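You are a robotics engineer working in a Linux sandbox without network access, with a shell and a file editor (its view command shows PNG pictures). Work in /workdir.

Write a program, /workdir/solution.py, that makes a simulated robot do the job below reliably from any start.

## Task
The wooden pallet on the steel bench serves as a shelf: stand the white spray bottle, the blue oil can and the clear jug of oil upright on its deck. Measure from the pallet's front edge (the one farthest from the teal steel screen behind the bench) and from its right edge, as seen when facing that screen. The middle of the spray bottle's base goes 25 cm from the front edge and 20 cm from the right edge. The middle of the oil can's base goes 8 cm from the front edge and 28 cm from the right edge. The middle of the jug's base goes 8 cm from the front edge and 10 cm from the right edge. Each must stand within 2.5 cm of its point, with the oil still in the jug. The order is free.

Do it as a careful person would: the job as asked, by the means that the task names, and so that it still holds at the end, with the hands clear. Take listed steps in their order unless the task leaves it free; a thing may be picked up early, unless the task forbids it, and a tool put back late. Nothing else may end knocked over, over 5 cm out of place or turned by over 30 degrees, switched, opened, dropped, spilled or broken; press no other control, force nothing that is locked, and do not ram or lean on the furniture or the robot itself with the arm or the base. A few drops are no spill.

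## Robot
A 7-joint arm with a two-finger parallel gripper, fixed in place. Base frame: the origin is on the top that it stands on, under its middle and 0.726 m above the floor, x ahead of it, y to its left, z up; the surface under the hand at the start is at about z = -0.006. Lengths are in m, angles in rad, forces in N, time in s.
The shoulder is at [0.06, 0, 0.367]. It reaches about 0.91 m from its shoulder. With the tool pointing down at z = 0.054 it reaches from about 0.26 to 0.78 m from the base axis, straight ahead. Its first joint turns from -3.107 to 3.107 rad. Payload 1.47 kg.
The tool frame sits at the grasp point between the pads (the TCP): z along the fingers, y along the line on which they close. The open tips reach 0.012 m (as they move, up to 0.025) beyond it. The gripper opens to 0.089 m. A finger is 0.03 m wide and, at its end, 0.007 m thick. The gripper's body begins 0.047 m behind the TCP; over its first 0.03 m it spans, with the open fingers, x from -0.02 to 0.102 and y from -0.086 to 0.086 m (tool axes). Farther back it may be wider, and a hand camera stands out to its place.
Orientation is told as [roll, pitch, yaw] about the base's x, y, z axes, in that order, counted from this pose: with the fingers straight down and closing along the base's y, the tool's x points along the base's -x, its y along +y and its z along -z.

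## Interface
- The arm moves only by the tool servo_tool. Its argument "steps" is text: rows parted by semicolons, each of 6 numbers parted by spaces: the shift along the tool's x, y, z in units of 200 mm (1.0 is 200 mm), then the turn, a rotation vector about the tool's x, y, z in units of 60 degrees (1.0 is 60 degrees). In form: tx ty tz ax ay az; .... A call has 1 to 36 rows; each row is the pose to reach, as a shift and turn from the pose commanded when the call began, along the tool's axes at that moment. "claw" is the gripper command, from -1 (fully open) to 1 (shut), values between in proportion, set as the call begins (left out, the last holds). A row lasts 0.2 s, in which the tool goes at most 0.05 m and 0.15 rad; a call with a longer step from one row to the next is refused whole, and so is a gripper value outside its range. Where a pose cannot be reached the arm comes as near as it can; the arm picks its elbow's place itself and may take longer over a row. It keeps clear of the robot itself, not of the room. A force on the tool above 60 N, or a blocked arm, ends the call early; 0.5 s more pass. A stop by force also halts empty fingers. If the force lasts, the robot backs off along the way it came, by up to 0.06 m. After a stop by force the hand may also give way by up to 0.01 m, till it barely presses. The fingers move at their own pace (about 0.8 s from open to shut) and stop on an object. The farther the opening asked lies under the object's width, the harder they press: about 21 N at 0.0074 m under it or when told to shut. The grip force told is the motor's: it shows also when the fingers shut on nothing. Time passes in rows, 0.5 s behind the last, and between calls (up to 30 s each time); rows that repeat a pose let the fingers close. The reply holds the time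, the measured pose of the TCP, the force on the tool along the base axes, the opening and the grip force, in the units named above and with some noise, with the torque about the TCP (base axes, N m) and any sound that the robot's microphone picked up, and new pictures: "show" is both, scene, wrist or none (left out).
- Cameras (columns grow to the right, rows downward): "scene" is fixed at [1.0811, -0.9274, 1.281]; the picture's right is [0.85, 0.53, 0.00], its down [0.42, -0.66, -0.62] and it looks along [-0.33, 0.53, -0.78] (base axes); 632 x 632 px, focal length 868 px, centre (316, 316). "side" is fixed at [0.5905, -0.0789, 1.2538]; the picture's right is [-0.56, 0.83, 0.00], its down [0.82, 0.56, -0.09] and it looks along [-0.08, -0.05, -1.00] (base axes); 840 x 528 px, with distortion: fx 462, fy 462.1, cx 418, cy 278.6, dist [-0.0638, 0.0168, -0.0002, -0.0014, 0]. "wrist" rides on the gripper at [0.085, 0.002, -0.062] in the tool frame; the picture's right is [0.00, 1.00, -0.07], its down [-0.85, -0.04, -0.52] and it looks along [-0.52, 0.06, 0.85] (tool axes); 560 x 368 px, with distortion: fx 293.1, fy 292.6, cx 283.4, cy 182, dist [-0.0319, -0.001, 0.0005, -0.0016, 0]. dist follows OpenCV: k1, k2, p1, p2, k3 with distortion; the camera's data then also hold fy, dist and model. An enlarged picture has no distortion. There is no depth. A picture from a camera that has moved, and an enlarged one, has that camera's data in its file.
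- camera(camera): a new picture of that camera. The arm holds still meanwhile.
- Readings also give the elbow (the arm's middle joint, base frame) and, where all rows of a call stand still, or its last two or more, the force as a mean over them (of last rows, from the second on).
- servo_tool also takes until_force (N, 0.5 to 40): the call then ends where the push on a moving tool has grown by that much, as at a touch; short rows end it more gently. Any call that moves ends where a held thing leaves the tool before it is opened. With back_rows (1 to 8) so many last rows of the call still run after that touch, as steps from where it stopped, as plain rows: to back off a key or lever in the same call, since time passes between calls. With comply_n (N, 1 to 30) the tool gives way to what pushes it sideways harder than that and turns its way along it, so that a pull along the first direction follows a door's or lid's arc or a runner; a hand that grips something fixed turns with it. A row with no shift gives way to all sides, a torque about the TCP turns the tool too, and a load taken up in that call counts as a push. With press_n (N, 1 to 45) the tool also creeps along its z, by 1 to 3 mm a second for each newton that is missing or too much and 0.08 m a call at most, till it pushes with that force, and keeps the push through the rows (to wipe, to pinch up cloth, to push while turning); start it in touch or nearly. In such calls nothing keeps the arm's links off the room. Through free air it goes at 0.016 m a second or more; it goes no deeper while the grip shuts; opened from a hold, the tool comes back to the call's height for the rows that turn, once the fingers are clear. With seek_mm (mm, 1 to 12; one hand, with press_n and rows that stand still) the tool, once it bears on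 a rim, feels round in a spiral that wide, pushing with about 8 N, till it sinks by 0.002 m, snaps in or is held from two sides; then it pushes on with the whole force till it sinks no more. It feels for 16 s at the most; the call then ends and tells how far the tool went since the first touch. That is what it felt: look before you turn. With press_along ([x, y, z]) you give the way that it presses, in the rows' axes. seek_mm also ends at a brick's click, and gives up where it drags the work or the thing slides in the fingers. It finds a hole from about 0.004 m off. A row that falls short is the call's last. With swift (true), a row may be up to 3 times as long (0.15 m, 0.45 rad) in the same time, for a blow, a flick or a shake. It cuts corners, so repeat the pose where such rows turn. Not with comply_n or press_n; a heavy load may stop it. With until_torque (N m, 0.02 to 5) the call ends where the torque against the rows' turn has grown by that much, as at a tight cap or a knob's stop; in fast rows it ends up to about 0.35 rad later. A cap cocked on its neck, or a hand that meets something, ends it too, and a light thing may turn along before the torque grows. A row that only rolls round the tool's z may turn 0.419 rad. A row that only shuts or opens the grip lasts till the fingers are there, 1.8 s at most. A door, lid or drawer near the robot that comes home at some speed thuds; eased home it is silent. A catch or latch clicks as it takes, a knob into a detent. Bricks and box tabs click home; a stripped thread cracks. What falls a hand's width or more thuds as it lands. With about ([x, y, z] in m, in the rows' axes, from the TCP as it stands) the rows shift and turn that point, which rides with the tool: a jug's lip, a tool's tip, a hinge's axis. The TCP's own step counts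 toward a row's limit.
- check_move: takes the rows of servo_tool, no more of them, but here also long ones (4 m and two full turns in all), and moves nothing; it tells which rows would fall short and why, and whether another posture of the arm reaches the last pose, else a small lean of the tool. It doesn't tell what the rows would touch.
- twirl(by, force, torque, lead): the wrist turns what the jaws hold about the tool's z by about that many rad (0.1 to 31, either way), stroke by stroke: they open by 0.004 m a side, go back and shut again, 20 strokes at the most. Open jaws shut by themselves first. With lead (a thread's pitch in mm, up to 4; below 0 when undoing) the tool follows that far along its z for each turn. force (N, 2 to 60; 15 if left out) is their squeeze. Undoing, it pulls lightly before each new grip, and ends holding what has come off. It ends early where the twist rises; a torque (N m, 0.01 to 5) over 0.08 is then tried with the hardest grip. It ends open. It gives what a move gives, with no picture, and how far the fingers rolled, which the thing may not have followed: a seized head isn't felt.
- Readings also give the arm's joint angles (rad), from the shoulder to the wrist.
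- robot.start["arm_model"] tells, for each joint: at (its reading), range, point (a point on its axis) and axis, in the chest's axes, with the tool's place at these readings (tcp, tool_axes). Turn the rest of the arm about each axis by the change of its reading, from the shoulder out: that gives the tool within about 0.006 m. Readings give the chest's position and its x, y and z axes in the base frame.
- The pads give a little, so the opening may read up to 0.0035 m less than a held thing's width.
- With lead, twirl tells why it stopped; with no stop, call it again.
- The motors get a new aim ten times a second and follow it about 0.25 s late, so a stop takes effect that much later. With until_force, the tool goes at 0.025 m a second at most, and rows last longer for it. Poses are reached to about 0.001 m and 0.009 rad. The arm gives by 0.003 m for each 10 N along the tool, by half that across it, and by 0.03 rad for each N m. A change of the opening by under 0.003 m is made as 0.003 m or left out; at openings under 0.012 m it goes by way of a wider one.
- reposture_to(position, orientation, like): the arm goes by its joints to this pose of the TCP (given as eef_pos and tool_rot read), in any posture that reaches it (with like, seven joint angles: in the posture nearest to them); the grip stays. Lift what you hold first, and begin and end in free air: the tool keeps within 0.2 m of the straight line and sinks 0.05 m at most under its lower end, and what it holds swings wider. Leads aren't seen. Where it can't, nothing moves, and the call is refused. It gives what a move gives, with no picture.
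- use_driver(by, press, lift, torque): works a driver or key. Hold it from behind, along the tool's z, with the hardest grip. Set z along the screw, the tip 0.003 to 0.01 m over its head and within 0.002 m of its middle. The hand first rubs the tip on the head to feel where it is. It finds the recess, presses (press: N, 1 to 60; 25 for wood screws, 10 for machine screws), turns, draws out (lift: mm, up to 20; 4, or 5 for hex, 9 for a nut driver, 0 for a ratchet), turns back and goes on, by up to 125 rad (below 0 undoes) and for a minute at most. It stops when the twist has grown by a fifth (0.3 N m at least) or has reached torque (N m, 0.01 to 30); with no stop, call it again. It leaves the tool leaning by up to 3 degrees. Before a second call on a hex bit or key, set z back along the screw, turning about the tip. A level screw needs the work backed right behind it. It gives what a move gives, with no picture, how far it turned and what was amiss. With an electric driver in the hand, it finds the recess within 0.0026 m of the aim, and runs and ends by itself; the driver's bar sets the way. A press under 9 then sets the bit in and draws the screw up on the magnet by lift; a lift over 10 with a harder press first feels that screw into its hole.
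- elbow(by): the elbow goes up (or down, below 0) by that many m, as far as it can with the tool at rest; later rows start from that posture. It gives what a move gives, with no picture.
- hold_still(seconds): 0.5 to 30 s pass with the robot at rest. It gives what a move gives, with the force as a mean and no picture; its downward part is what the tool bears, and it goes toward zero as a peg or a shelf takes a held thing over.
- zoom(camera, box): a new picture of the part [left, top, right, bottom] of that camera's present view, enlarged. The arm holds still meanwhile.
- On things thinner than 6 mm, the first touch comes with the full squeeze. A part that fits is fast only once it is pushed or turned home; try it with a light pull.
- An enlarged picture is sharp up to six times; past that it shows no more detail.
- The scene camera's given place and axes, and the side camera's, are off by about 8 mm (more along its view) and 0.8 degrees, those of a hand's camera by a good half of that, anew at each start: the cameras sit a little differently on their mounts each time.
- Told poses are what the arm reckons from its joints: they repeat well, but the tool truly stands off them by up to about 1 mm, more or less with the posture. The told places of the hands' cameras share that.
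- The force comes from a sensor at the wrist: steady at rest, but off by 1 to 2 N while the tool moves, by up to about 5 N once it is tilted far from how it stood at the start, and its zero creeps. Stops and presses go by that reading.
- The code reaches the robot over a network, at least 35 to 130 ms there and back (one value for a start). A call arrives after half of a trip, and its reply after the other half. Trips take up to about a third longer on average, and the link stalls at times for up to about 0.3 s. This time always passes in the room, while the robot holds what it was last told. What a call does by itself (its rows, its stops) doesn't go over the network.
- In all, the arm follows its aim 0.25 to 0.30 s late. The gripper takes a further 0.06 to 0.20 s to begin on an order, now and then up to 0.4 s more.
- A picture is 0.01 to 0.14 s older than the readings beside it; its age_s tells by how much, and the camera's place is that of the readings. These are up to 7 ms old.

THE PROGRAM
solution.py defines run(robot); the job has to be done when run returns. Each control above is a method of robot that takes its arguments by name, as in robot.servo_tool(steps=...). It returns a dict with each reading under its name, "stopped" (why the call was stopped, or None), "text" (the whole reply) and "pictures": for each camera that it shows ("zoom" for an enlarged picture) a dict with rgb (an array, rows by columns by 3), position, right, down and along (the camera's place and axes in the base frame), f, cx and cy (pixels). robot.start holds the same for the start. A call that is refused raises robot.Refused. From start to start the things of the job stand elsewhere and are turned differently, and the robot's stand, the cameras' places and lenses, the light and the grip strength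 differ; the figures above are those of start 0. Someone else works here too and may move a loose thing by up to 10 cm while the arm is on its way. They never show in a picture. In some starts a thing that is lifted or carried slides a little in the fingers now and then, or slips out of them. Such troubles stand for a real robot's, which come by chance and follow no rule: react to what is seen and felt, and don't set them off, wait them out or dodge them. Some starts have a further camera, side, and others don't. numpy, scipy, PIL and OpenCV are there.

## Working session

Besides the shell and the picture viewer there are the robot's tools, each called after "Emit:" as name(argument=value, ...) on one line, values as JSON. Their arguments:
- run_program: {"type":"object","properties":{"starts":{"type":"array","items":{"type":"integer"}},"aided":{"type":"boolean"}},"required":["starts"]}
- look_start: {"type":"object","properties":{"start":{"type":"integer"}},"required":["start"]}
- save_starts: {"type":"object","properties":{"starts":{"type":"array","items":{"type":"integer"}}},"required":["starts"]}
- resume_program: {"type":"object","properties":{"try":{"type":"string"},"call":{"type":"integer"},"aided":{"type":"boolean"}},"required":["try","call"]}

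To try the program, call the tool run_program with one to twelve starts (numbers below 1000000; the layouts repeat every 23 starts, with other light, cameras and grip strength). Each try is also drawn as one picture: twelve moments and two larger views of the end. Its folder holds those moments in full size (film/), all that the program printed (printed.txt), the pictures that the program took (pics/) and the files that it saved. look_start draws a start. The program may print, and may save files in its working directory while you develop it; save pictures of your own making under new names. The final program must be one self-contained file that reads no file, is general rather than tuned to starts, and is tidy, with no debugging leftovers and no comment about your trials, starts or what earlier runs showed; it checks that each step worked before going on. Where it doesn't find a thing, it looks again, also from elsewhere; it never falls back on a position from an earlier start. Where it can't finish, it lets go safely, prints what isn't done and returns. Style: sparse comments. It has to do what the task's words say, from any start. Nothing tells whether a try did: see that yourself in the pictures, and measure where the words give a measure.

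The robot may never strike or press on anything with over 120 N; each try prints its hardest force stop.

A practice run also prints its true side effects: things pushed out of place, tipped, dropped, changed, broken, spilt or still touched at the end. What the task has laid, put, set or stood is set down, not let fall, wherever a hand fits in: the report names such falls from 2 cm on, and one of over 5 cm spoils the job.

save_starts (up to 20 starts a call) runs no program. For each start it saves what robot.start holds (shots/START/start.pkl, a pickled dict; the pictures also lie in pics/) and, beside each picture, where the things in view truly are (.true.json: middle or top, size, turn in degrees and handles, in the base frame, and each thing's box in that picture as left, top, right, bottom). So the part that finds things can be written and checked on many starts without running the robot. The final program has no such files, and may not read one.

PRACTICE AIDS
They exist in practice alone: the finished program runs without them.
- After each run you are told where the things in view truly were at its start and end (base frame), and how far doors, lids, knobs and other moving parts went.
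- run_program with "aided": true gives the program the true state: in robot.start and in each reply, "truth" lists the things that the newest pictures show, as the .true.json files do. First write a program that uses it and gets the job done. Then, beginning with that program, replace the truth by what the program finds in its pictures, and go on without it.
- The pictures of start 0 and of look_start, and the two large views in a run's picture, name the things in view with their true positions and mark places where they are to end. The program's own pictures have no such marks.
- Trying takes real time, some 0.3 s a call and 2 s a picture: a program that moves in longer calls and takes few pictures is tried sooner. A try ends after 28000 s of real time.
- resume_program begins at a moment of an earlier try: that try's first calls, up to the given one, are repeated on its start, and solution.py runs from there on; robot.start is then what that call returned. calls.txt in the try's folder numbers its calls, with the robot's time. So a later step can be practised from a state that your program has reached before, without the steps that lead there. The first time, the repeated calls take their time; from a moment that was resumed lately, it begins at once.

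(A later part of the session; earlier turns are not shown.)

```bash
cd /workdir && cat src/c_plan.py src/f_arm.py
```

```text
# ---------------------------------------------------------------- the arm's reach and bulk

# Rods (link, from, to, radius) about the shoulder, with all joints at zero.
ARM_RODS = [
    (0, (0, 0, -0.22), (0, 0, 0), 0.056),
    (1, (0, 0.075, 0), (0, 0.07, 0.1), 0.052),
    (1, (0, 0.01, 0.12), (0, 0, 0.2), 0.05),
    (2, (0.03, 0.03, 0.25), (0.052, 0.03, 0.293), 0.055),
    (3, (0.052, -0.03, 0.293), (0.052, -0.085, 0.293), 0.046),
    (3, (0.03, -0.085, 0.33), (-0.025, -0.075, 0.41), 0.038),
    (3, (-0.025, -0.01, 0.41), (-0.025, 0, 0.49), 0.045),
    (4, (-0.025, -0.035, 0.53), (-0.025, -0.082, 0.59), 0.033),
    (4, (-0.025, -0.075, 0.635), (-0.025, -0.04, 0.635), 0.042),
    (5, (-0.025, 0, 0.635), (-0.101, 0, 0.63), 0.045),
    (5, (-0.101, 0, 0.665), (-0.101, 0, 0.70), 0.043),
]
# Balls (x, y, z, radius) in the tool frame.
HAND_BALLS = [(0, 0, -0.15, 0.05), (0, 0.02, -0.11, 0.038), (0, -0.02, -0.11, 0.038), (0, -0.045, -0.17, 0.014),
              (-0.04, 0, -0.09, 0.024), (-0.04, 0, -0.11, 0.024), (0.092, 0, -0.076, 0.024), (0.058, 0, -0.107, 0.014)]
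STRETCHED_ELBOW = 0.60
LEAST_GAP = 0.008


def jaw_balls(opening):
    half = opening / 2
    return np.array([(x, side * y, z, radius) for side in (1, -1) for x, y, z, radius in (
        (0.007, half + 0.005, 0.012, 0.011), (-0.007, half + 0.005, 0.012, 0.011), (0, half + 0.004, -0.008, 0.016),
        (0, half + 0.01, -0.032, 0.016), (0, 0.036 + 0.72 * half, -0.058, 0.02), (0, 0.027, -0.072, 0.03))])


class Chain:
    """Kinematics for many postures at once."""

    def __init__(self, start):
        model = start["arm_model"]
        chest = make_pose(np.array(start["chest axes"]).T, start["chest position"])
        self.low, self.high = (np.array(model["range"]) + [0.06, -0.06]).T
        self.points = transform(chest, np.array(model["point"]))
        self.axes = unit(np.array(model["axis"]) @ chest[:3, :3].T)
        self.tool = chest @ make_pose(np.array(model["tool_axes"]).T, model["tcp"])
        links = self.links(-np.array([model["at"]]))
        (self.points,), (self.axes,) = self.joints(links)
        self.tool = links[0, 6] @ self.tool
        self.shoulder = self.points[0]

        balls = [(link, *(self.shoulder + middle), radius) for link, a, b, radius in ARM_RODS
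                 for middle in np.linspace(a, b, 2 + int(np.linalg.norm(np.subtract(b, a)) / 0.05))]
        balls += [(6, *transform(self.tool, np.array([ball[:3]]))[0], ball[3]) for ball in HAND_BALLS]
        balls = np.array(balls)
        self.ball_link, self.ball_middle, self.ball_radius = balls[:, 0].astype(int), balls[:, 1:4], balls[:, 4]
        self.may_meet = np.nonzero(np.subtract.outer(self.ball_link, self.ball_link) >= 3)

    def links(self, angles):
        links = shift(self.points) @ turn(angles[:, :, None] * self.axes) @ shift(-self.points)
        for k in range(1, 7):
            links[:, k] = links[:, k - 1] @ links[:, k]
        return links

    def joints(self, links):
        turns = links[..., :3, :3]
        return (np.einsum("nkij,kj->nki", turns, self.points) + origin(links),
                np.einsum("nkij,kj->nki", turns, self.axes))

    def tool_pose(self, angles):
        return self.links(angles)[:, 6] @ self.tool

    def solve(self, poses, angles, rounds=8):
        """Least joint motion from angles to the poses, as the arm itself does it; also who got there."""
        angles, busy = angles.copy(), np.arange(len(angles))
        for _ in range(rounds):
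            if not len(busy):
                break
            links = self.links(angles[busy])
            tool = links[:, 6] @ self.tool
            error = np.c_[origin(poses[busy]) - origin(tool), 0.3 * turn_between(tool, poses[busy])]
            off = np.linalg.norm(error, axis=1) > 4e-4
            busy, (points, axes) = busy[off], self.joints(links[off])
            rates = np.concatenate([np.cross(axes, origin(tool[off])[:, None] - points), 0.3 * axes], axis=2)
            damped = np.swapaxes(rates, 1, 2) @ rates + 1e-4 * np.eye(6)
            step = (rates @ np.linalg.solve(damped, error[off, :, None]))[..., 0]
            step /= np.maximum(1, np.abs(step).max(axis=1, keepdims=True) / 0.3)
            angles[busy] = np.clip(angles[busy] + step, self.low, self.high)
        reached = angles[:, 3] > STRETCHED_ELBOW
        reached[busy] = False
        return angles, reached

    def bearing(self, position):
        return np.arctan2(position[..., 1] - self.shoulder[1], position[..., 0] - self.shoulder[0])

    def postures(self, poses):
        """Several postures for each pose, with the index of the pose that each reaches."""
        seeds = np.array([(-0.6 * swing, 0.3, swing, 1.8, roll, bend, -roll)
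                          for swing in (0, 0.9, -0.9) for roll, bend in ((0, 0.6), (1.6, 0.8), (-1.6, 0.8))])
        index = np.repeat(np.arange(len(poses)), len(seeds))
        angles = np.tile(seeds, (len(poses), 1))
        angles[:, 0] += self.bearing(origin(poses))[index]
        angles, reached = self.solve(poses[index], angles, rounds=40)
        return index[reached], angles[reached]

    def balls(self, angles):
        links = self.links(angles)[:, self.ball_link]
        return np.einsum("nkij,kj->nki", links[..., :3, :3], self.ball_middle) + origin(links)

    def own_gap(self, balls):
        a, b = self.may_meet
        return (np.linalg.norm(balls[:, a] - balls[:, b], axis=2) - self.ball_radius[a] - self.ball_radius[b]).min(1)

    def strain(self, angles):
        """A cost for twisted, stretched or nearly limited postures."""
        spare = np.minimum(angles - self.low, self.high - angles).min(axis=1)
        return (0.1 * np.abs(angles[:, [2, 4, 6]]) @ [1.5, 1, 1] + 2 * np.maximum(0, 0.4 - spare)
                + 2 * np.maximum(0, 0.95 - angles[:, 3]))


def box_gap(points, boxes):
    """Distance from points to the nearest of the boxes (x0, x1, y0, y1, z0, z1)."""
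    x, y, z = np.moveaxis(points, -1, 0)
    return np.sqrt(np.min([(x - x.clip(x0, x1)) ** 2 + (y - y.clip(y0, y1)) ** 2 + (z - z.clip(z0, z1)) ** 2
                           for x0, x1, y0, y1, z0, z1 in boxes], axis=0))


def crowding(gap, ample=0.045, least=LEAST_GAP):
    return np.where(gap < least, np.inf, 2 * (np.maximum(0, ample - gap) / (ample - least)) ** 2)


class Room:
    """What the arm keeps off. The pallet's frame: deck's front right corner, x to the right, y to the back."""

    STAND = [(-0.13, 0.142, -0.12, 0.222, 0.0, 0.10), (-0.11, -0.05, 0.14, 0.20, 0.0, 2.0)]
    DECK = (-0.9, 0.0, 0.0, 1.2, -1.0, 0.0)
    BENCH = (-3.0, 3.0, -3.0, 3.0, -1.0, -PALLET_HEIGHT)
    # Space that is left to the cartons beside and behind the free part of the deck.
    STORES = [(-1.2, -0.385, 0.0, 0.7, 0.0, 0.18), (-1.2, -0.385, -0.09, 0.0, 0.125, 0.17),
              (-0.9, 0.0, 0.37, 0.7, 0.0, 0.15), (-1.5, 1.0, 0.7, 2.0, -1.0, 0.3),
              (0.0, 0.32, 0.02, 0.7, -1.0, -0.005), (0.32, 1.0, 0.0, 0.7, -1.0, 0.06)]

    def __init__(self, chain, pallet=None, things=(), task=None):
        self.chain = chain
        self.into_pallet = None if pallet is None else np.linalg.inv(pallet)
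        skins = {thing: transform(thing.pose, thing.fine_skin * thing.scale)
                 for thing in things if thing.pose is not None}
        self.task = cKDTree(skins.pop(task)) if task in skins else None
        self.others = cKDTree(np.vstack(list(skins.values()))) if skins else None

    def gap(self, points, resting=False):
        """Free distance around points; resting leaves out the tops that things stand on."""
        gap = box_gap(points, self.STAND)
        if self.into_pallet is None:
            gap = np.minimum(gap, points[..., 2] - (TRAVEL_HEIGHT - 0.08))
        else:
            boxes = self.STORES if resting else [*self.STORES, self.DECK, self.BENCH]
            gap = np.minimum(gap, box_gap(transform(self.into_pallet, points), boxes))
        if self.others:
            gap = np.minimum(gap, self.others.query(points, distance_upper_bound=0.11)[0])
        return gap

    def arm_gap(self, angles, opening, holding=False):
        """Least free distance around arm and hand. Only the jaws may come near the thing of the task."""
        chain, jaws = self.chain, jaw_balls(opening)
        balls = chain.balls(angles)
        moving = chain.ball_link > 0
        gap = self.gap(balls[:, moving])
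        if self.task and not holding:
            gap = np.minimum(gap, self.task.query(balls[:, moving], distance_upper_bound=0.11)[0] + 0.004)
        jaw_gap = self.gap(transform(chain.tool_pose(angles), jaws[:, :3])) - jaws[:, 3]
        return np.min([(gap - chain.ball_radius[moving]).min(1), jaw_gap.min(1), 2 * chain.own_gap(balls)], axis=0)

    def follow(self, angles, path, opening, holding=False):
        """Postures at the end of a path and the least gap on the way, -1 where it can't be followed."""
        angles, gap = angles.copy(), np.ones(len(angles))
        for poses in path:
            live = np.flatnonzero(gap > -1)
            if not len(live):
                break
            poses = np.broadcast_to(poses, (len(angles), 4, 4))
            after, reached = self.chain.solve(poses[live], angles[live])
            reached &= np.abs(after - angles[live]).max(axis=1) < 0.5
            gap[live] = np.where(reached, np.minimum(gap[live], self.arm_gap(after, opening, holding)), -1)
            angles[live] = after
        return angles, gap


# ---------------------------------------------------------------- planning

def raised(poses, least=0.0):
    rise = np.maximum(least, TRAVEL_HEIGHT - poses[..., 2, 3])
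    return shift(np.multiply.outer(rise, UP)) @ poses


def way_out(tool, back_off):
    """Poses from a grasp up to the height at which the hand travels."""
    clear = shift(back_off) @ tool
    return line(tool, clear) + line(clear, raised(clear), step=0.04)


@dataclass
class Carry:
    cost: float
    choice: int
    lift: np.ndarray
    across: list
    down: np.ndarray


def plan_carry(room, thing, angles, grasps, target, costs):
    """The best way to take the thing, held by one of these grasps in its posture, upright to the target."""
    chain, opening = room.chain, max(grasp.opening for grasp in grasps)
    start, skin = origin(thing.pose), thing.coarse_skin * thing.scale
    held = np.array([grasp.pose for grasp in grasps])
    back_offs = np.array([grasp.back_off for grasp in grasps])

    def moved(position, spin):
        return upright(position, spin) @ shift(-start) @ thing.pose

    choice, extra = (a.ravel() for a in np.meshgrid(np.arange(len(grasps)), np.radians(np.arange(-180, 181, 15))))
    sweep = wrap(chain.bearing(target) - chain.bearing(start))
    spin = sweep + extra
    ends = moved(target, spin)
    index, final = chain.postures(ends @ held[choice])
    end_cost = np.full(len(choice), np.inf)
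    if len(index):
        np.minimum.at(end_cost, index, chain.strain(final) + crowding(room.arm_gap(final, opening, True)))
    base_cost = costs[choice] + 0.1 * np.abs(extra) + crowding(room.gap(transform(ends, skin), True).min(1))

    routes = np.array(list(product((0.035, 0.06, 0.105, 0.2), (0, 0.07, -0.07, 0.16, -0.16))))
    route_cost = 8 * (routes[:, 0] - routes[0, 0]) + 2 * np.abs(routes[:, 1])
    bound = (base_cost + end_cost)[:, None] + route_cost
    ranked = np.argsort(bound, axis=None)[:min(1500, np.isfinite(bound).sum())]
    sideways = unit(np.cross(UP, target - start))
    best = None
    for batch in np.split(ranked, range(100, len(ranked), 100)):
        if not len(batch) or best and best.cost < bound.flat[batch[0]] + 0.5:
            break
        end, route = np.unravel_index(batch, bound.shape)
        level = max(start[2], target[2]) + routes[route, 0]
        count = int(max(4, np.linalg.norm(target - start) / 0.03, np.abs(spin[end]).max() / 0.15))
        stations = []
        for share in np.linspace(0, 1, count + 1):
            position = start + (target - start) * share + np.outer(routes[route, 1], sideways) * np.sin(np.pi * share)
            stations.append(moved(np.c_[position[:, :2], level], spin[end] * share))
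        lift, *across = [station @ held[choice[end]] for station in stations]
        down = ends[end] @ held[choice[end]]
        path = line(thing.pose @ held[choice[end]], lift, step=0.05) + across + line(across[-1], down, step=0.05)
        final, gap = room.follow(angles[choice[end]], path, opening, True)
        back_off = np.einsum("nij,nj->ni", ends[end, :3, :3], back_offs[choice[end]])
        gap = np.minimum(gap, room.follow(final, line(down, shift(back_off) @ down), opening, True)[1])
        cost = base_cost[end] + route_cost[route] + chain.strain(final) + crowding(gap)
        live = np.flatnonzero(np.isfinite(cost))
        if not len(live):
            continue
        swept = transform(np.array(stations)[:, live], skin)
        column_gap = np.linalg.norm(swept[..., :2] - chain.shoulder[:2], axis=-1) - 0.07
        cost[live] += crowding(np.minimum(room.gap(swept, True), column_gap)[1:].min(axis=(0, 2)), least=0.015)
        k = np.argmin(cost)
        if cost[k] < (best.cost if best else np.inf):
            best = Carry(cost[k], choice[end[k]], lift[k], [poses[k] for poses in across], down[k])
    return best


@dataclass
class Pick:
    cost: float
    grasp: Grasp
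    posture: np.ndarray  # at the height of travel, over the grasp


def plan_pick(room, thing, target, grasps):
    """The best of these grasps with which the thing can also be stood on the target."""
    chain = room.chain
    tools = thing.pose @ np.array([grasp.pose for grasp in grasps])
    back_offs = np.array([grasp.back_off for grasp in grasps]) @ thing.pose[:3, :3].T
    openings = np.array([grasp.opening for grasp in grasps])
    index, angles = chain.postures(tools)
    costs = np.array([grasp.cost for grasp in grasps])[index] + chain.strain(angles)
    above = angles.copy()
    for opening in set(openings[index]):
        group = np.flatnonzero(openings[index] == opening)
        tool = tools[index[group]]
        above[group], gap = room.follow(angles[group], [tool] + way_out(tool, back_offs[index[group]]), opening)
        costs[group] += crowding(gap) + 0.3 * chain.strain(above[group])
    ranked = np.argsort(costs)[:np.isfinite(costs).sum()]
    ranked = [k for n, k in enumerate(ranked) if np.sum(index[ranked[:n]] == index[k]) < 2][:60]
    if not ranked:
        return None
    carry = plan_carry(room, thing, angles[ranked], [grasps[k] for k in index[ranked]], target, costs[ranked])
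    if carry is None:
        return None
    k = ranked[carry.choice]
    return Pick(carry.cost, grasps[index[k]], above[k])


# ---------------------------------------------------------------- moving the arm

class Setback(Exception):
    """A step didn't go as planned."""


class Arm:
    def __init__(self, robot):
        self.robot = robot
        self.chain = Chain(robot.start)
        self.note(robot.start)

    def note(self, reply, aim=None):
        rotation = Rotation.from_euler("xyz", reply["tool_rot"]).as_matrix() @ POINTING_DOWN
        self.tool = make_pose(rotation, reply["eef_pos"])
        self.angles = np.array(reply["joint angles"])
        self.opening = reply["gripper_width"]
        self.force = np.array(reply.get("mean force", reply["contact_force"]))
        self.stopped = reply["stopped"]
        self.arrived = (aim is not None and not self.stopped
                        and np.linalg.norm(origin(aim) - origin(self.tool)) < 0.008
                        and np.linalg.norm(turn_between(aim, self.tool)) < 0.05)
        self.aim = aim if self.arrived else self.tool

    def move(self, path, **options):
        """Go through the poses, one to a row; tells whether the last was reached."""
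        for first in range(0, len(path), 36):
            rows = np.linalg.inv(self.aim) @ np.array(path[first:first + 36])
            rows = np.c_[origin(rows) / 0.2, turn_between(np.eye(4), rows) / (np.pi / 3)]
            steps = "; ".join(" ".join(f"{value:.5f}" for value in row) for row in rows)
            self.note(self.robot.servo_tool(steps=steps, **options), path[first + len(rows) - 1])
            if not self.arrived:
                break
        return self.arrived

    def set_opening(self, opening):
        self.move([self.aim] * 3, claw=float(np.clip(1 - 2 * opening / FULL_OPENING, -1, 1)))

    def weigh(self):
        self.note(self.robot.hold_still(seconds=0.5), self.aim)
        return -self.force[2]

    def travel(self, room, posture):
        """Go to a posture by the joints, by way of a tall one where the straight way isn't clear."""
        def tall(angles):
            bearing = self.chain.bearing(origin(self.chain.tool_pose(angles[None])[0]))
            return np.array([bearing, -0.1, 0, 1.6, 0, 1.0, 0])

        def least_gap(way):
            between = np.vstack([np.linspace(a, b, 16)[1:-1] for a, b in zip(way, way[1:])])
            return room.arm_gap(between, self.opening).min()

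        here = self.angles
        enough = min(0.03, room.arm_gap(np.array([here, posture]), self.opening).min() - 0.004)
        ways = [[here, *via, posture] for via in ([], [tall(here)], [tall(posture)], [tall(here), tall(posture)])]
        way = max(ways, key=lambda way: min(least_gap(way), enough))
        if least_gap(way) < min(LEAST_GAP, enough):
            raise Setback("there is no clear way for the arm")
        for a, b in zip(way, way[1:]):
            legs = 1 + int(np.max(np.abs(b - a) / [0.9, 0.9, 1.2, 1.0, 1.6, 1.2, 3.2]))
            for angles in np.linspace(a, b, legs + 1)[1:]:
                pose = self.chain.tool_pose(angles[None])[0]
                orientation = Rotation.from_matrix(pose[:3, :3] @ POINTING_DOWN).as_euler("xyz")
                self.note(self.robot.reposture_to(position=origin(pose).tolist(), orientation=orientation.tolist(),
                                                  like=angles.tolist()), pose)
                if not self.arrived:
                    raise Setback(f"the arm didn't get to its posture ({self.stopped})")
```

```bash
cd /workdir && cat dev/aided1.py dev/truth.py dev/show.py dev/ortho.py; cat runs/008_start13/printed.txt
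```

```text
import pickle, time
np.set_printoptions(precision=3, suppress=True, linewidth=170)
LOG = []
class Spy:
    def __init__(s, r): s.r = r; s.start = r.start; s.Refused = r.Refused; s.truth = r.start['truth']; s.last = r.start
    def __getattr__(s, n):
        def f(**k):
            o = getattr(s.r, n)(**k); s.truth = o['truth']
            if 'eef_pos' in o: s.last = o
            if o['stopped']: print('   stopped:', o['stopped'][:90])
            x = [k for k in o if k not in s.start and k not in ('taken', 'mean force') and not k.startswith('joints allow')]
            if x: print('   extra', {k: o[k] for k in x})
            return o
        return f
def run(robot):
    robot = Spy(robot)
    try: main(robot)
    finally: pickle.dump(LOG, open('log.pkl', 'wb'))
def main(robot):
    arm = Arm(robot); ch = arm.chain
    w = robot.start['pictures']['wrist']; C = np.linalg.inv(arm.tool) @ make_pose(np.array([w['right'], w['down'], w['along']]).T, w['position'])
    keep = lambda: [t for t in robot.truth if t['name'] in ('oil can', 'oil jug', 'spray bottle', 'front of the pallet')]
    def snap(tag, cam='wrist', box=None):
        o = robot.camera(camera=cam) if box is None else robot.zoom(camera=cam, box=box)
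        LOG.append(dict(tag=tag, cam=cam, pic=list(o['pictures'].values())[0], tool=arm.tool, q=arm.angles, w=arm.opening, truth=keep()))
    for c, p in robot.start['pictures'].items(): LOG.append(dict(tag='start', cam=c, pic=p, tool=arm.tool, q=arm.angles, w=arm.opening, truth=keep()))
    things = [SprayBottle(), Jug(), OilCan()]; pal = true_pallet(robot.truth)
    def sync(tag):
        for t in things:
            p, t.scale = true_pose(robot.truth, t.name)
            if t.pose is not None and np.abs(p - t.pose).max() > .02:
                print('  MOVED', tag, 't', robot.last['time'], t.name, origin(p) - origin(t.pose), np.degrees(wrap(yaw_of(p) - yaw_of(t.pose))), 'hand', origin(arm.tool) - origin(t.pose))
            t.pose = p
    sync('start')
    for b in np.array([1.4, .7, 0, -.7, -1.4]) * (1 if arm.tool[1, 3] > 0 else -1):
        arm.travel(Room(ch), np.array([b, -.1, 0, 1.65, 0, .9, 0])); snap('survey'); sync('survey')
    print(arm.tool[:3, 3], (arm.tool @ C)[:3, 2:].T)
    snap('survey', 'scene'); snap('survey', 'side')
    def look(point, side, tag, size, roll=0):
        b = ch.bearing(point); cand = []
        for d, back in product((.25, .3, .35, .42), (-10, 5, 20, 35, 50)):
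            T = upright(point, b) @ turn([np.radians(side), 0, 0]) @ turn([0, -np.radians(back), 0]) @ turn([0, 0, np.radians(roll - 90)]) @ shift([0, 0, d]) @ turn([np.pi, 0, 0]) @ np.linalg.inv(C)
            if T[2, 3] > .33: cand.append((T, 5 * d + abs(back - 15) / 60, d))
        room = Room(ch, pal, things); i, q = ch.postures(np.array([c[0] for c in cand]))
        cost = np.array([c[1] for c in cand])[i] + ch.strain(q) + crowding(room.arm_gap(q, .089)); k = np.argmin(cost)
        arm.travel(room, q[k]); r = min(180, size * w['f'] / cand[i[k]][2])
        snap(tag, 'wrist', [int(280 - r * 1.52), int(184 - r), int(280 + r * 1.52), int(184 + r)]); sync('look')
    for side, roll in ((20, 50), (0, 0), (-20, -50)): look(transform(pal, np.array([[-.1, .1, 0]]))[0], side, 'pallet', .2, roll)
    def rep(t, tag):
        p, _ = true_pose(robot.truth, t.name); x = [x for x in robot.truth if x['name'].endswith(t.name)][0]; o = robot.last
        print('  %-6s t%.1f' % (tag, o['time']), 'base', origin(p), 'hand', origin(np.linalg.inv(p) @ arm.tool), 'tilt', x['tilt'], 'w', o['gripper_width'], 'g', o['gripper_force'], 'F', o['contact_force'])
    for t in things:
        for side in (22, -22): look(t.point(t.focus), side, t.name, .13)
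        pick = plan_pick(Room(ch, pal, things, t), t, t.spot(pal), t.grasps())
        if not pick: print('NO PLAN', t.name); continue
        g = pick.grasp; print(t.name, pick.cost, origin(g.pose), g.pose[:3, 2])
        arm.travel(Room(ch, pal, things), pick.posture); snap('above ' + t.name); sync('above')
        arm.set_opening(g.opening)
        for k in range(2):
            pre = t.pose @ shift(g.back_off) @ g.pose
            arm.move(line(arm.aim, pre)); sync('pre')
        snap('pre ' + t.name)
        arm.move(line(arm.aim, t.pose @ g.pose, .01), until_force=7); sync('at'); snap('at ' + t.name)
        rep(t, 'at'); arm.set_opening(0); rep(t, 'shut')
        carry = plan_carry(Room(ch, pal, things, t), t, arm.angles[None], [g], t.spot(pal), np.zeros(1))
        path = line(arm.aim, carry.lift, .02) + carry.across
        for k in range(0, len(path), 5): arm.move(path[k:k + 5]); rep(t, 'carry')
        snap('held ' + t.name)
        arm.move(line(arm.aim, shift(-.008 * UP) @ carry.down, .005), until_force=9); rep(t, 'down')
        arm.set_opening(g.opening); t.pose = true_pose(robot.truth, t.name)[0]
        out = shift((arm.tool @ np.linalg.inv(g.pose))[:3, :3] @ g.back_off) @ arm.tool
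        arm.move(line(arm.aim, out, .015)); rep(t, 'free')
        b = ch.bearing(origin(out)); out2 = raised(shift(-.06 * np.array([np.cos(b), np.sin(b), 0])) @ out, .03) if np.linalg.norm(out[:2, 3]) > .7 else raised(out)
        arm.move(line(arm.aim, out2)); arm.set_opening(.089); sync('free'); print('  ERR', origin(t.pose) - t.spot(pal))
    for t in things:
        for side in (22, -22): look(t.point(t.focus), side, 'placed ' + t.name, .13)
    snap('end', 'scene'); snap('end', 'side')
def true_pallet(tr):
    p = {x['name']: x for x in tr}['front of the pallet']
    return upright(p['top'], np.radians(p['yaw'])) @ shift([0.22, -0.18, 0])
def true_pose(tr, name):
    t = {x['name']: x for x in tr}['oil jug' if name == 'jug' else name]; sc = np.ones(3)
    if name == 'oil can': sc = np.array(t['size']) / [.1847, .078, .185]
    off = {'oil can': .027 * sc[0], 'jug': -.009, 'spray bottle': .003}[name]
    return upright([*t['centre'][:2], t['foot_top_z'][0]], np.radians(t['yaw'])) @ shift([off, 0, 0]), sc
import pickle,sys,numpy as np,cv2
def sheet(ims,nc,out,W=None):
    if W: ims=[cv2.resize(i,(W,int(i.shape[0]*W/i.shape[1])),interpolation=cv2.INTER_AREA) for i in ims]
    h=max(i.shape[0] for i in ims); w=max(i.shape[1] for i in ims)
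    ims=[cv2.copyMakeBorder(i,0,h-i.shape[0],0,w-i.shape[1],0) for i in ims]
    while len(ims)%nc: ims.append(ims[0]*0)
    cv2.imwrite(out,np.vstack([np.hstack(ims[k:k+nc]) for k in range(0,len(ims),nc)]))
if __name__=='__main__':
    L=pickle.load(open(sys.argv[1],'rb'))
    sheet([L[int(i)]['pic']['rgb'][:,:,::-1].copy() for i in sys.argv[4:]],int(sys.argv[3]),sys.argv[2])
import sys; sys.path.insert(0,'/workdir/dev')
from base0 import *
from show import sheet
def ortho(pic,o,ex,ey,xr,yr,res=0.0005,grid=0.02):
    xs=np.arange(xr[0],xr[1],res); ys=np.arange(yr[1],yr[0],-res)
    X,Y=np.meshgrid(xs,ys); P=o+X.reshape(-1,1)*ex+Y.reshape(-1,1)*ey
    u=proj(pic,P).reshape(*X.shape,2).astype(np.float32)
    im=cv2.remap(pic['rgb'][:,:,::-1].copy(),u,None,cv2.INTER_CUBIC)
    if grid:
        ov=im.copy()
        for x in np.arange(np.ceil(xr[0]/grid),xr[1]/grid)*grid:
            c=int(round((x-xr[0])/res)); cv2.line(ov,(c,0),(c,9999),(0,255,255),1); cv2.putText(im,'%d'%round(x*100),(c+2,12),0,.4,(0,0,255),1);cv2.putText(ov,'%d'%round(x*100),(c+2,12),0,.4,(0,0,255),1)
        for y in np.arange(np.ceil(yr[0]/grid),yr[1]/grid)*grid:
            c=int(round((yr[1]-y)/res)); cv2.line(ov,(0,c),(9999,c),(0,255,255),1); cv2.putText(im,'%d'%round(y*100),(2,c-2),0,.4,(0,0,255),1);cv2.putText(ov,'%d'%round(y*100),(2,c-2),0,.4,(0,0,255),1)
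        im=cv2.addWeighted(im,.75,ov,.25,0)
    return im
[0.157 0.57  0.607] [[ 0.029  0.154 -0.988]
 [ 0.161  0.597  0.711]]
   extra {'1.22 times; it has an f, cx and cy of its own': ''}
   extra {'1.22 times; it has an f, cx and cy of its own': ''}
   extra {'1.22 times; it has an f, cx and cy of its own': ''}
   extra {'1.34 times; it has an f, cx and cy of its own': ''}
   extra {'1.34 times; it has an f, cx and cy of its own': ''}
spray bottle 0.355983981697938 [0.003 0.    0.252] [-0.5    0.    -0.866]
  at     t53.4 base [ 0.404 -0.468 -0.01 ] hand [0.003 0.001 0.252] tilt 0 w 0.08 g 0.0 F [0.0, -0.3, 0.4]
  shut   t55.6 base [ 0.404 -0.468 -0.01 ] hand [0.003 0.001 0.252] tilt 0 w 0.0316 g 28.1 F [0.3, 0.3, 0.5]
   stopped: stopped in row 5: the held thing left the tool; the commanded pose is now the measured one
   extra {'stopped in row 5': 'the held thing left the tool; the commanded pose is now the measured one'}
  carry  t57.4 base [ 0.402 -0.468 -0.01 ] hand [ 0.001 -0.001  0.34 ] tilt 0 w 0.0 g 23.1 F [0.2, -0.2, 0.5]
  carry  t59.0 base [ 0.402 -0.468 -0.01 ] hand [0.01  0.027 0.417] tilt 0 w 0.0 g 22.5 F [0.1, 0.1, 0.1]
  carry  t60.7 base [ 0.402 -0.468 -0.01 ] hand [0.055 0.171 0.417] tilt 0 w 0.0 g 23.1 F [0.2, 0.3, 0.3]
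  carry  t62.4 base [ 0.402 -0.468 -0.01 ] hand [0.099 0.315 0.417] tilt 0 w 0.0 g 22.2 F [0.0, -0.1, 0.3]
  carry  t64.0 base [ 0.402 -0.468 -0.01 ] hand [0.133 0.431 0.417] tilt 0 w 0.0 g 23.0 F [0.0, -0.3, 0.2]
  down   t66.6 base [ 0.402 -0.468 -0.01 ] hand [0.134 0.431 0.374] tilt 0 w 0.0 g 22.8 F [-0.1, 0.1, 0.6]
  free   t70.1 base [ 0.402 -0.468 -0.01 ] hand [0.134 0.432 0.43 ] tilt 0 w 0.0796 g 0.1 F [0.0, 0.0, 0.1]
  ERR [ 0.4    0.213 -0.13 ]
   extra {'1.89 times; it has an f, cx and cy of its own': ''}
   extra {'1.89 times; it has an f, cx and cy of its own': ''}
jug 0.24950918740061412 [ 0.005 -0.056  0.113] [-0.007  0.078 -0.997]
  at     t90.7 base [ 0.273 -0.339 -0.01 ] hand [ 0.005 -0.056  0.113] tilt 0 w 0.0445 g 0.1 F [0.0, -0.1, 0.3]
  shut   t92.7 base [ 0.27  -0.333 -0.01 ] hand [ 0.005 -0.053  0.113] tilt 0 w 0.0047 g 26.5 F [0.2, -0.1, 0.4]
  carry  t94.8 base [ 0.27  -0.333  0.082] hand [ 0.005 -0.053  0.113] tilt 0 w 0.0047 g 27.4 F [-0.1, -0.3, -4.4]
   stopped: stopped in row 5: the held thing left the tool; the commanded pose is now the measured one
   extra {'stopped in row 5': 'the held thing left the tool; the commanded pose is now the measured one'}
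  carry  t96.2 base [ 0.309 -0.293 -0.01 ] hand [0.002 0.003 0.278] tilt 0 w 0.0 g 23.4 F [0.2, 0.0, 0.1]
  carry  t97.9 base [ 0.309 -0.293 -0.01 ] hand [0.009 0.07  0.278] tilt 0 w 0.0 g 22.4 F [0.1, 0.3, 0.3]
  carry  t99.6 base [ 0.309 -0.293 -0.01 ] hand [0.016 0.127 0.278] tilt 0 w 0.0 g 22.5 F [0.3, -0.1, 0.1]
  carry  t101.2 base [ 0.309 -0.293 -0.01 ] hand [0.024 0.185 0.278] tilt 0 w 0.0 g 22.5 F [0.4, -0.1, 0.3]
  carry  t102.9 base [ 0.309 -0.293 -0.01 ] hand [0.032 0.244 0.278] tilt 0 w 0.0 g 22.2 F [0.5, -0.1, 0.3]
  carry  t104.0 base [ 0.309 -0.293 -0.01 ] hand [0.035 0.267 0.278] tilt 0 w 0.0 g 22.8 F [0.3, -0.2, 0.3]
  down   t106.6 base [ 0.309 -0.293 -0.01 ] hand [0.035 0.267 0.234] tilt 0 w 0.0 g 23.0 F [0.3, -0.1, 0.4]
  free   t110.2 base [ 0.309 -0.293 -0.01 ] hand [0.035 0.269 0.307] tilt 0 w 0.0437 g 0.0 F [0.4, -0.1, 0.1]
  ERR [ 0.254  0.198 -0.13 ]
   extra {'2.27 times; it has an f, cx and cy of its own': ''}
   extra {'2.27 times; it has an f, cx and cy of its own': ''}
oil can 3.401626096401998 [-0.012  0.     0.147] [ 0.417  0.643 -0.642]
  at     t128.5 base [ 0.552 -0.595 -0.01 ] hand [-0.011  0.     0.146] tilt 0 w 0.0425 g 0.0 F [0.5, 0.3, 0.3]
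  shut   t130.5 base [ 0.548 -0.594 -0.01 ] hand [-0.014  0.003  0.149] tilt 1 w 0.0125 g 27.9 F [1.3, -0.7, 2.8]
  carry  t132.6 base [ 0.55  -0.59   0.078] hand [-0.011  0.002  0.155] tilt 5 w 0.0109 g 27.5 F [0.1, -0.1, -3.5]
  carry  t134.3 base [ 0.55  -0.59   0.175] hand [-0.011  0.002  0.156] tilt 5 w 0.0109 g 27.5 F [0.2, 0.0, -3.7]
  carry  t136.0 base [ 0.55  -0.59   0.272] hand [-0.011  0.002  0.155] tilt 5 w 0.0109 g 27.9 F [0.3, -0.1, -3.4]
  carry  t138.5 base [ 0.461 -0.551  0.311] hand [-0.011  0.002  0.156] tilt 5 w 0.0109 g 27.8 F [0.2, 0.0, -3.5]
  carry  t140.3 base [ 0.317 -0.541  0.312] hand [-0.011  0.002  0.156] tilt 5 w 0.0109 g 28.0 F [-0.1, 0.0, -3.3]
  carry  t142.5 base [ 0.178 -0.615  0.312] hand [-0.011  0.002  0.155] tilt 5 w 0.0109 g 27.1 F [0.4, 0.0, -3.4]
   stopped: stopped in row 6: the force on the tool changed by as much as was asked; the commanded pos
   extra {'stopped in row 6': "the force on the tool changed by as much as was asked; the commanded pose now lies on the row's line, as far along as the tool got"}
  down   t152.5 base [ 0.174 -0.609  0.117] hand [-0.012  0.01   0.157] tilt 6 w 0.0097 g 27.6 F [-0.1, -0.4, -2.4]
  free   t156.5 base [ 0.181 -0.585  0.112] hand [-0.013 -0.007  0.197] tilt 15 w 0.0425 g 0.1 F [0.4, 0.3, -0.4]
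  MOVED free t 160.1 oil can [-0.112  0.137 -0.066] 65.00000000000003 hand [-0.001  0.034  0.28 ]
  ERR [-0.107  0.152 -0.066]
   extra {'1.34 times; it has an f, cx and cy of its own': ''}
   extra {'1.34 times; it has an f, cx and cy of its own': ''}
   extra {'1.89 times; it has an f, cx and cy of its own': ''}
   extra {'1.89 times; it has an f, cx and cy of its own': ''}
   extra {'1.62 times; it has an f, cx and cy of its own': ''}
   extra {'1.62 times; it has an f, cx and cy of its own': ''}
```

View /workdir/runs/008_start13/film.png

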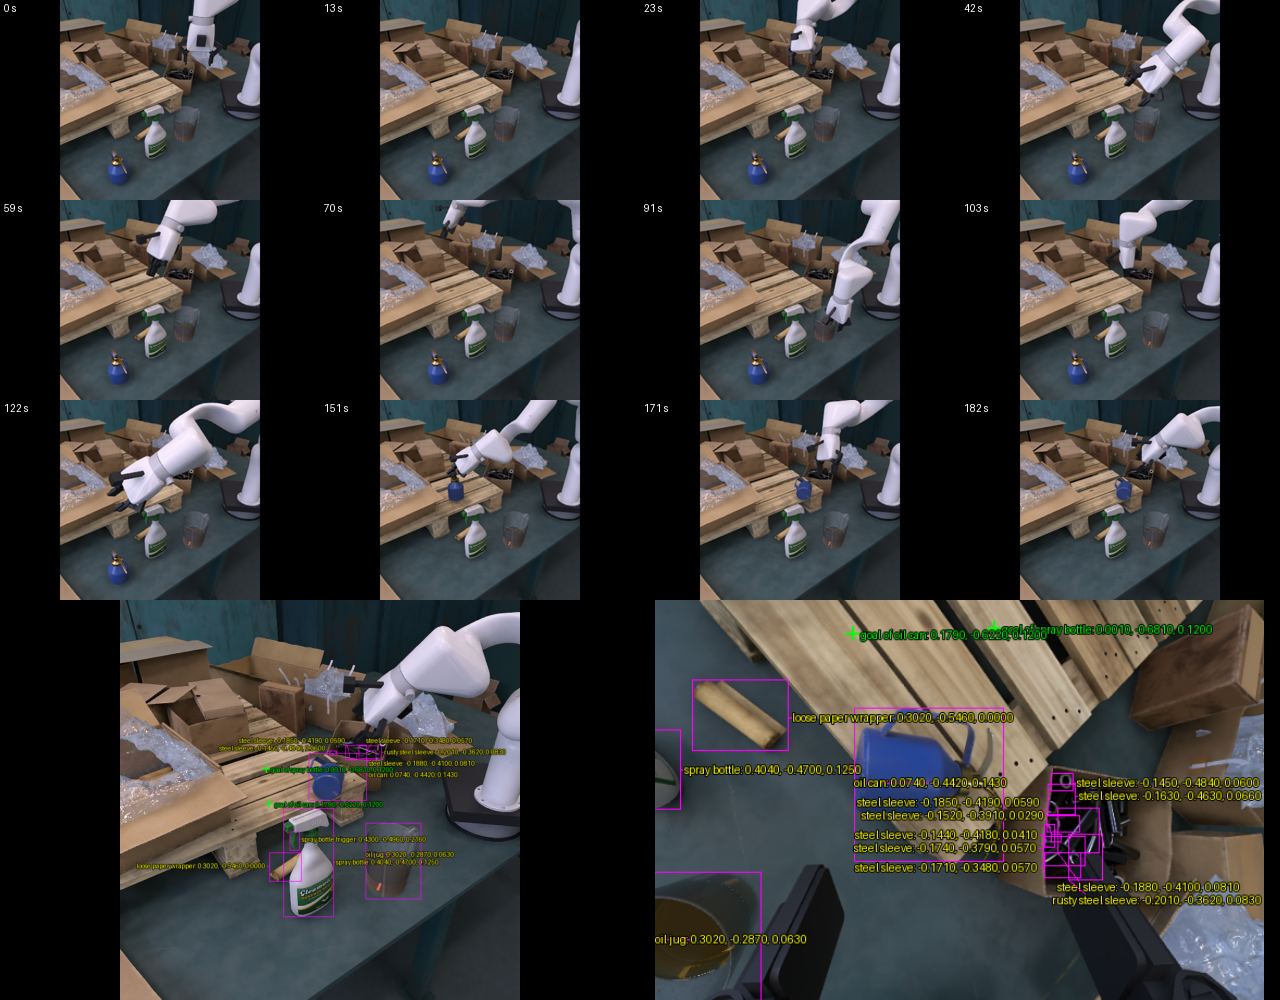

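```bash
cd /workdir && ls runs/008_start13 runs/008_start13/film; cat runs/008_start5/printed.txt | cut -c1-170; echo; cat runs/008_start4/printed.txt | grep -v extra | cut -c1-170; python3 -c "
import pickle
L=pickle.load(open('runs/008_start13/log.pkl','rb'))
for i,l in enumerate(L): print(i,l['tag'],l['cam'],end='; ')"
```

```text
runs/008_start13:
calls.txt
film
film.png
log.pkl
pics
printed.txt
solution.py

runs/008_start13/film:
00_0s.png
01_13s.png
02_23s.png
03_42s.png
04_59s.png
05_70s.png
06_91s.png
07_103s.png
08_122s.png
09_151s.png
10_171s.png
11_182s.png
[ 0.16  -0.571  0.607] [[-0.035 -0.138 -0.99 ]
 [ 0.164 -0.599  0.712]]
   extra {'1.11 times; it has an f, cx and cy of its own': ''}
   extra {'1.11 times; it has an f, cx and cy of its own': ''}
   extra {'1.11 times; it has an f, cx and cy of its own': ''}
   extra {'1.22 times; it has an f, cx and cy of its own': ''}
   extra {'1.22 times; it has an f, cx and cy of its own': ''}
spray bottle 1.1291351854718168 [0.003 0.    0.252] [-0.5    0.    -0.866]
  at     t38.3 base [ 0.355  0.137 -0.009] hand [0.003 0.    0.252] tilt 0 w 0.08 g 0.0 F [0.5, 0.4, 0.8]
  shut   t40.2 base [ 0.355  0.137 -0.009] hand [0.003 0.    0.252] tilt 0 w 0.0312 g 24.4 F [0.3, 0.7, 0.9]
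  carry  t43.0 base [0.353 0.136 0.072] hand [ 0.001 -0.001  0.263] tilt 3 w 0.024 g 23.9 F [0.3, 0.3, -7.0]
  carry  t44.6 base [0.368 0.109 0.145] hand [ 0.002 -0.001  0.263] tilt 2 w 0.024 g 24.1 F [0.4, 0.6, -7.1]
  carry  t47.0 base [ 0.439 -0.022  0.146] hand [ 0.001 -0.     0.262] tilt 3 w 0.024 g 23.4 F [0.4, 0.7, -7.4]
  carry  t48.7 base [ 0.51  -0.155  0.146] hand [ 0.001 -0.001  0.262] tilt 3 w 0.024 g 23.8 F [0.4, 0.5, -7.0]
  carry  t50.4 base [ 0.581 -0.289  0.146] hand [ 0.002 -0.001  0.262] tilt 2 w 0.024 g 23.8 F [0.0, 0.8, -7.4]
  carry  t52.9 base [ 0.654 -0.422  0.147] hand [ 0.001 -0.001  0.262] tilt 2 w 0.024 g 24.4 F [0.5, 0.6, -7.9]
  carry  t53.7 base [ 0.669 -0.448  0.147] hand [ 0.002 -0.001  0.261] tilt 2 w 0.024 g 24.0 F [0.3, 1.5, -7.4]
   stopped: stopped in row 9: the force on the tool changed by as much as was asked; the commanded pos
   extra {'stopped in row 9': "the force on the tool changed by as much as was asked; the commanded pose now lies on the row's line, as far along as the tool got"}
  down   t56.2 base [ 0.669 -0.449  0.12 ] hand [ 0.002 -0.     0.262] tilt 2 w 0.024 g 23.8 F [0.6, 0.8, -4.7]
  free   t60.3 base [ 0.664 -0.447  0.121] hand [-0.002 -0.003  0.311] tilt 0 w 0.0796 g 0.0 F [0.3, 0.8, 0.3]
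  ERR [-0.005  0.003  0.   ]
Traceback (most recent call last):
  File "solution.py", line 605, in run
    try: main(robot)
         ~~~~^^^^^^^
  File "solution.py", line 641, in main
    for side in (22, -22): look(t.point(t.focus), side, t.name, .13)
                           ~~~~^^^^^^^^^^^^^^^^^^^^^^^^^^^^^^^^^^^^^
  File "solution.py", line 634, in look
    arm.travel(room, q[k]); r = min(180, size * w['f'] / cand[i[k]][2])
    ~~~~~~~~~~^^^^^^^^^^^^
  File "solution.py", line 576, in travel
    self.note(self.robot.reposture_to(position=origin(pose).tolist(), orientation=orientation.tolist(),
              ~~~~~~~~~~~~~~~~~~~~~~~^^^^^^^^^^^^^^^^^^^^^^^^^^^^^^^^^^^^^^^^^^^^^^^^^^^^^^^^^^^^^^^^^^
  File "solution.py", line 596, in f
    o = getattr(s.r, n)(**k); s.truth = o['truth']
Refused: it found no way there; nothing moved

[0.16  0.571 0.607] [[ 0.037  0.073 -0.997]
 [ 0.16   0.598  0.709]]
spray bottle 0.5572618385986207 [0.005 0.    0.252] [-0.766  0.    -0.643]
  at     t52.8 base [ 0.606  0.254 -0.008] hand [0.005 0.001 0.252] tilt 0 w 0.08 g 0.0 F [-0.5, -0.1, -3.1]
  shut   t54.7 base [ 0.606  0.254 -0.008] hand [0.005 0.001 0.252] tilt 0 w 0.032 g 26.0 F [-0.5, -0.5, -2.8]
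  carry  t56.7 base [0.607 0.254 0.079] hand [ 0.005 -0.001  0.257] tilt 1 w 0.024 g 26.1 F [-0.5, -0.1, -10.7]
  carry  t58.4 base [0.634 0.24  0.152] hand [ 0.006 -0.     0.257] tilt 1 w 0.024 g 26.0 F [-0.6, 0.2, -10.8]
  carry  t60.8 base [0.765 0.17  0.154] hand [ 0.007 -0.     0.257] tilt 1 w 0.024 g 25.5 F [-0.3, 0.6, -10.7]
  carry  t63.3 base [0.896 0.098 0.154] hand [ 0.006 -0.     0.257] tilt 0 w 0.024 g 25.3 F [-0.5, 0.4, -10.8]
   stopped: stopped in row 9: the force on the tool changed by as much as was asked; the commanded pos
  down   t66.1 base [0.896 0.098 0.122] hand [0.006 0.    0.256] tilt 0 w 0.024 g 25.7 F [0.2, 0.1, -6.8]
  free   t70.2 base [0.897 0.097 0.122] hand [ 0.006 -0.005  0.306] tilt 0 w 0.0796 g 0.1 F [-0.4, 0.4, -2.9]
  ERR [ 0.003 -0.002  0.   ]
jug 1.6146421518567493 [-0.015 -0.055  0.119] [ 0.221  0.02  -0.975]
  at     t95.3 base [ 0.245  0.06  -0.008] hand [-0.014 -0.055  0.119] tilt 0 w 0.044 g 0.2 F [-0.1, -0.1, 1.2]
  shut   t97.1 base [ 0.237  0.057 -0.008] hand [-0.015 -0.054  0.119] tilt 1 w 0.0064 g 26.1 F [0.0, -0.3, 0.9]
  carry  t99.0 base [0.237 0.057 0.084] hand [-0.015 -0.055  0.119] tilt 0 w 0.0064 g 25.8 F [0.3, 0.0, -3.6]
  carry  t100.7 base [0.26  0.062 0.157] hand [-0.014 -0.055  0.119] tilt 1 w 0.0064 g 26.3 F [-0.3, -0.3, -3.3]
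  carry  t102.3 base [0.371 0.086 0.156] hand [-0.015 -0.054  0.12 ] tilt 1 w 0.0064 g 26.3 F [-0.2, 0.0, -3.9]
  carry  t104.0 base [0.482 0.112 0.156] hand [-0.015 -0.054  0.12 ] tilt 1 w 0.0064 g 25.8 F [-0.2, -0.1, -4.1]
  carry  t105.7 base [0.593 0.137 0.157] hand [-0.015 -0.054  0.119] tilt 1 w 0.0064 g 26.3 F [0.3, 0.2, -3.8]
  carry  t107.5 base [0.703 0.162 0.156] hand [-0.014 -0.054  0.119] tilt 1 w 0.0064 g 25.7 F [-0.1, -0.2, -3.8]
   stopped: stopped in row 9: the force on the tool changed by as much as was asked; the commanded pos
  down   t110.1 base [0.704 0.161 0.12 ] hand [-0.018 -0.054  0.123] tilt 2 w 0.006 g 26.2 F [0.2, -0.4, -1.0]
  free   t113.4 base [0.703 0.162 0.122] hand [-0.015 -0.052  0.187] tilt 0 w 0.044 g 0.1 F [0.0, 0.0, 0.3]
  ERR [-0.007 -0.006  0.   ]
oil can 2.0652305947743748 [-0.013  0.     0.158] [ 0.417  0.643 -0.642]
  at     t133.3 base [ 0.552  0.362 -0.008] hand [-0.012  0.     0.158] tilt 0 w 0.0424 g 0.0 F [-0.5, 0.0, -2.8]
  shut   t135.0 base [ 0.553  0.36  -0.01 ] hand [-0.016  0.     0.161] tilt 1 w 0.0144 g 25.3 F [-0.9, 0.6, -1.6]
  carry  t137.0 base [0.553 0.359 0.08 ] hand [-0.016  0.     0.161] tilt 1 w 0.0144 g 25.4 F [-0.9, -0.3, -5.9]
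  carry  t138.7 base [0.585 0.37  0.153] hand [-0.016  0.001  0.161] tilt 2 w 0.0144 g 25.8 F [-0.7, 0.2, -6.2]
  carry  t140.4 base [0.734 0.382 0.155] hand [-0.017 -0.     0.161] tilt 1 w 0.0144 g 25.9 F [-0.7, 0.2, -5.7]
  carry  t142.8 base [0.85  0.278 0.154] hand [-0.017  0.001  0.161] tilt 2 w 0.0144 g 26.5 F [-0.2, 0.2, -5.6]
   stopped: stopped in row 9: the force on the tool changed by as much as was asked; the commanded pos
  down   t145.8 base [0.851 0.279 0.12 ] hand [-0.016  0.     0.161] tilt 1 w 0.0144 g 25.7 F [0.1, 0.4, -3.8]
  free   t149.7 base [0.85  0.278 0.122] hand [-0.035 -0.038  0.192] tilt 0 w 0.042 g 0.0 F [-0.4, 0.0, -2.3]
  ERR [ 0.001 -0.003  0.   ]
0 start scene; 1 start wrist; 2 start side; 3 survey wrist; 4 survey wrist; 5 survey wrist; 6 survey wrist; 7 survey wrist; 8 survey scene; 9 survey side; 10 pallet wrist; 11 pallet wrist; 12 pallet wrist; 13 spray bottle wrist; 14 spray bottle wrist; 15 above spray bottle wrist; 16 pre spray bottle wrist; 17 at spray bottle wrist; 18 held spray bottle wrist; 19 jug wrist; 20 jug wrist; 21 above jug wrist; 22 pre jug wrist; 23 at jug wrist; 24 held jug wrist; 25 oil can wrist; 26 oil can wrist; 27 above oil can wrist; 28 pre oil can wrist; 29 at oil can wrist; 30 held oil can wrist; 31 placed spray bottle wrist; 32 placed spray bottle wrist; 33 placed jug wrist; 34 placed jug wrist; 35 placed oil can wrist; 36 placed oil can wrist; 37 end scene; 38 end side; 
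```

```bash
cd /workdir && python3 dev/show.py runs/008_start13/log.pkl v/a.jpg 3 3 4 5 10 11 13 14 15 16 19 21 22 25 27 28
```

```text
(no output)
```

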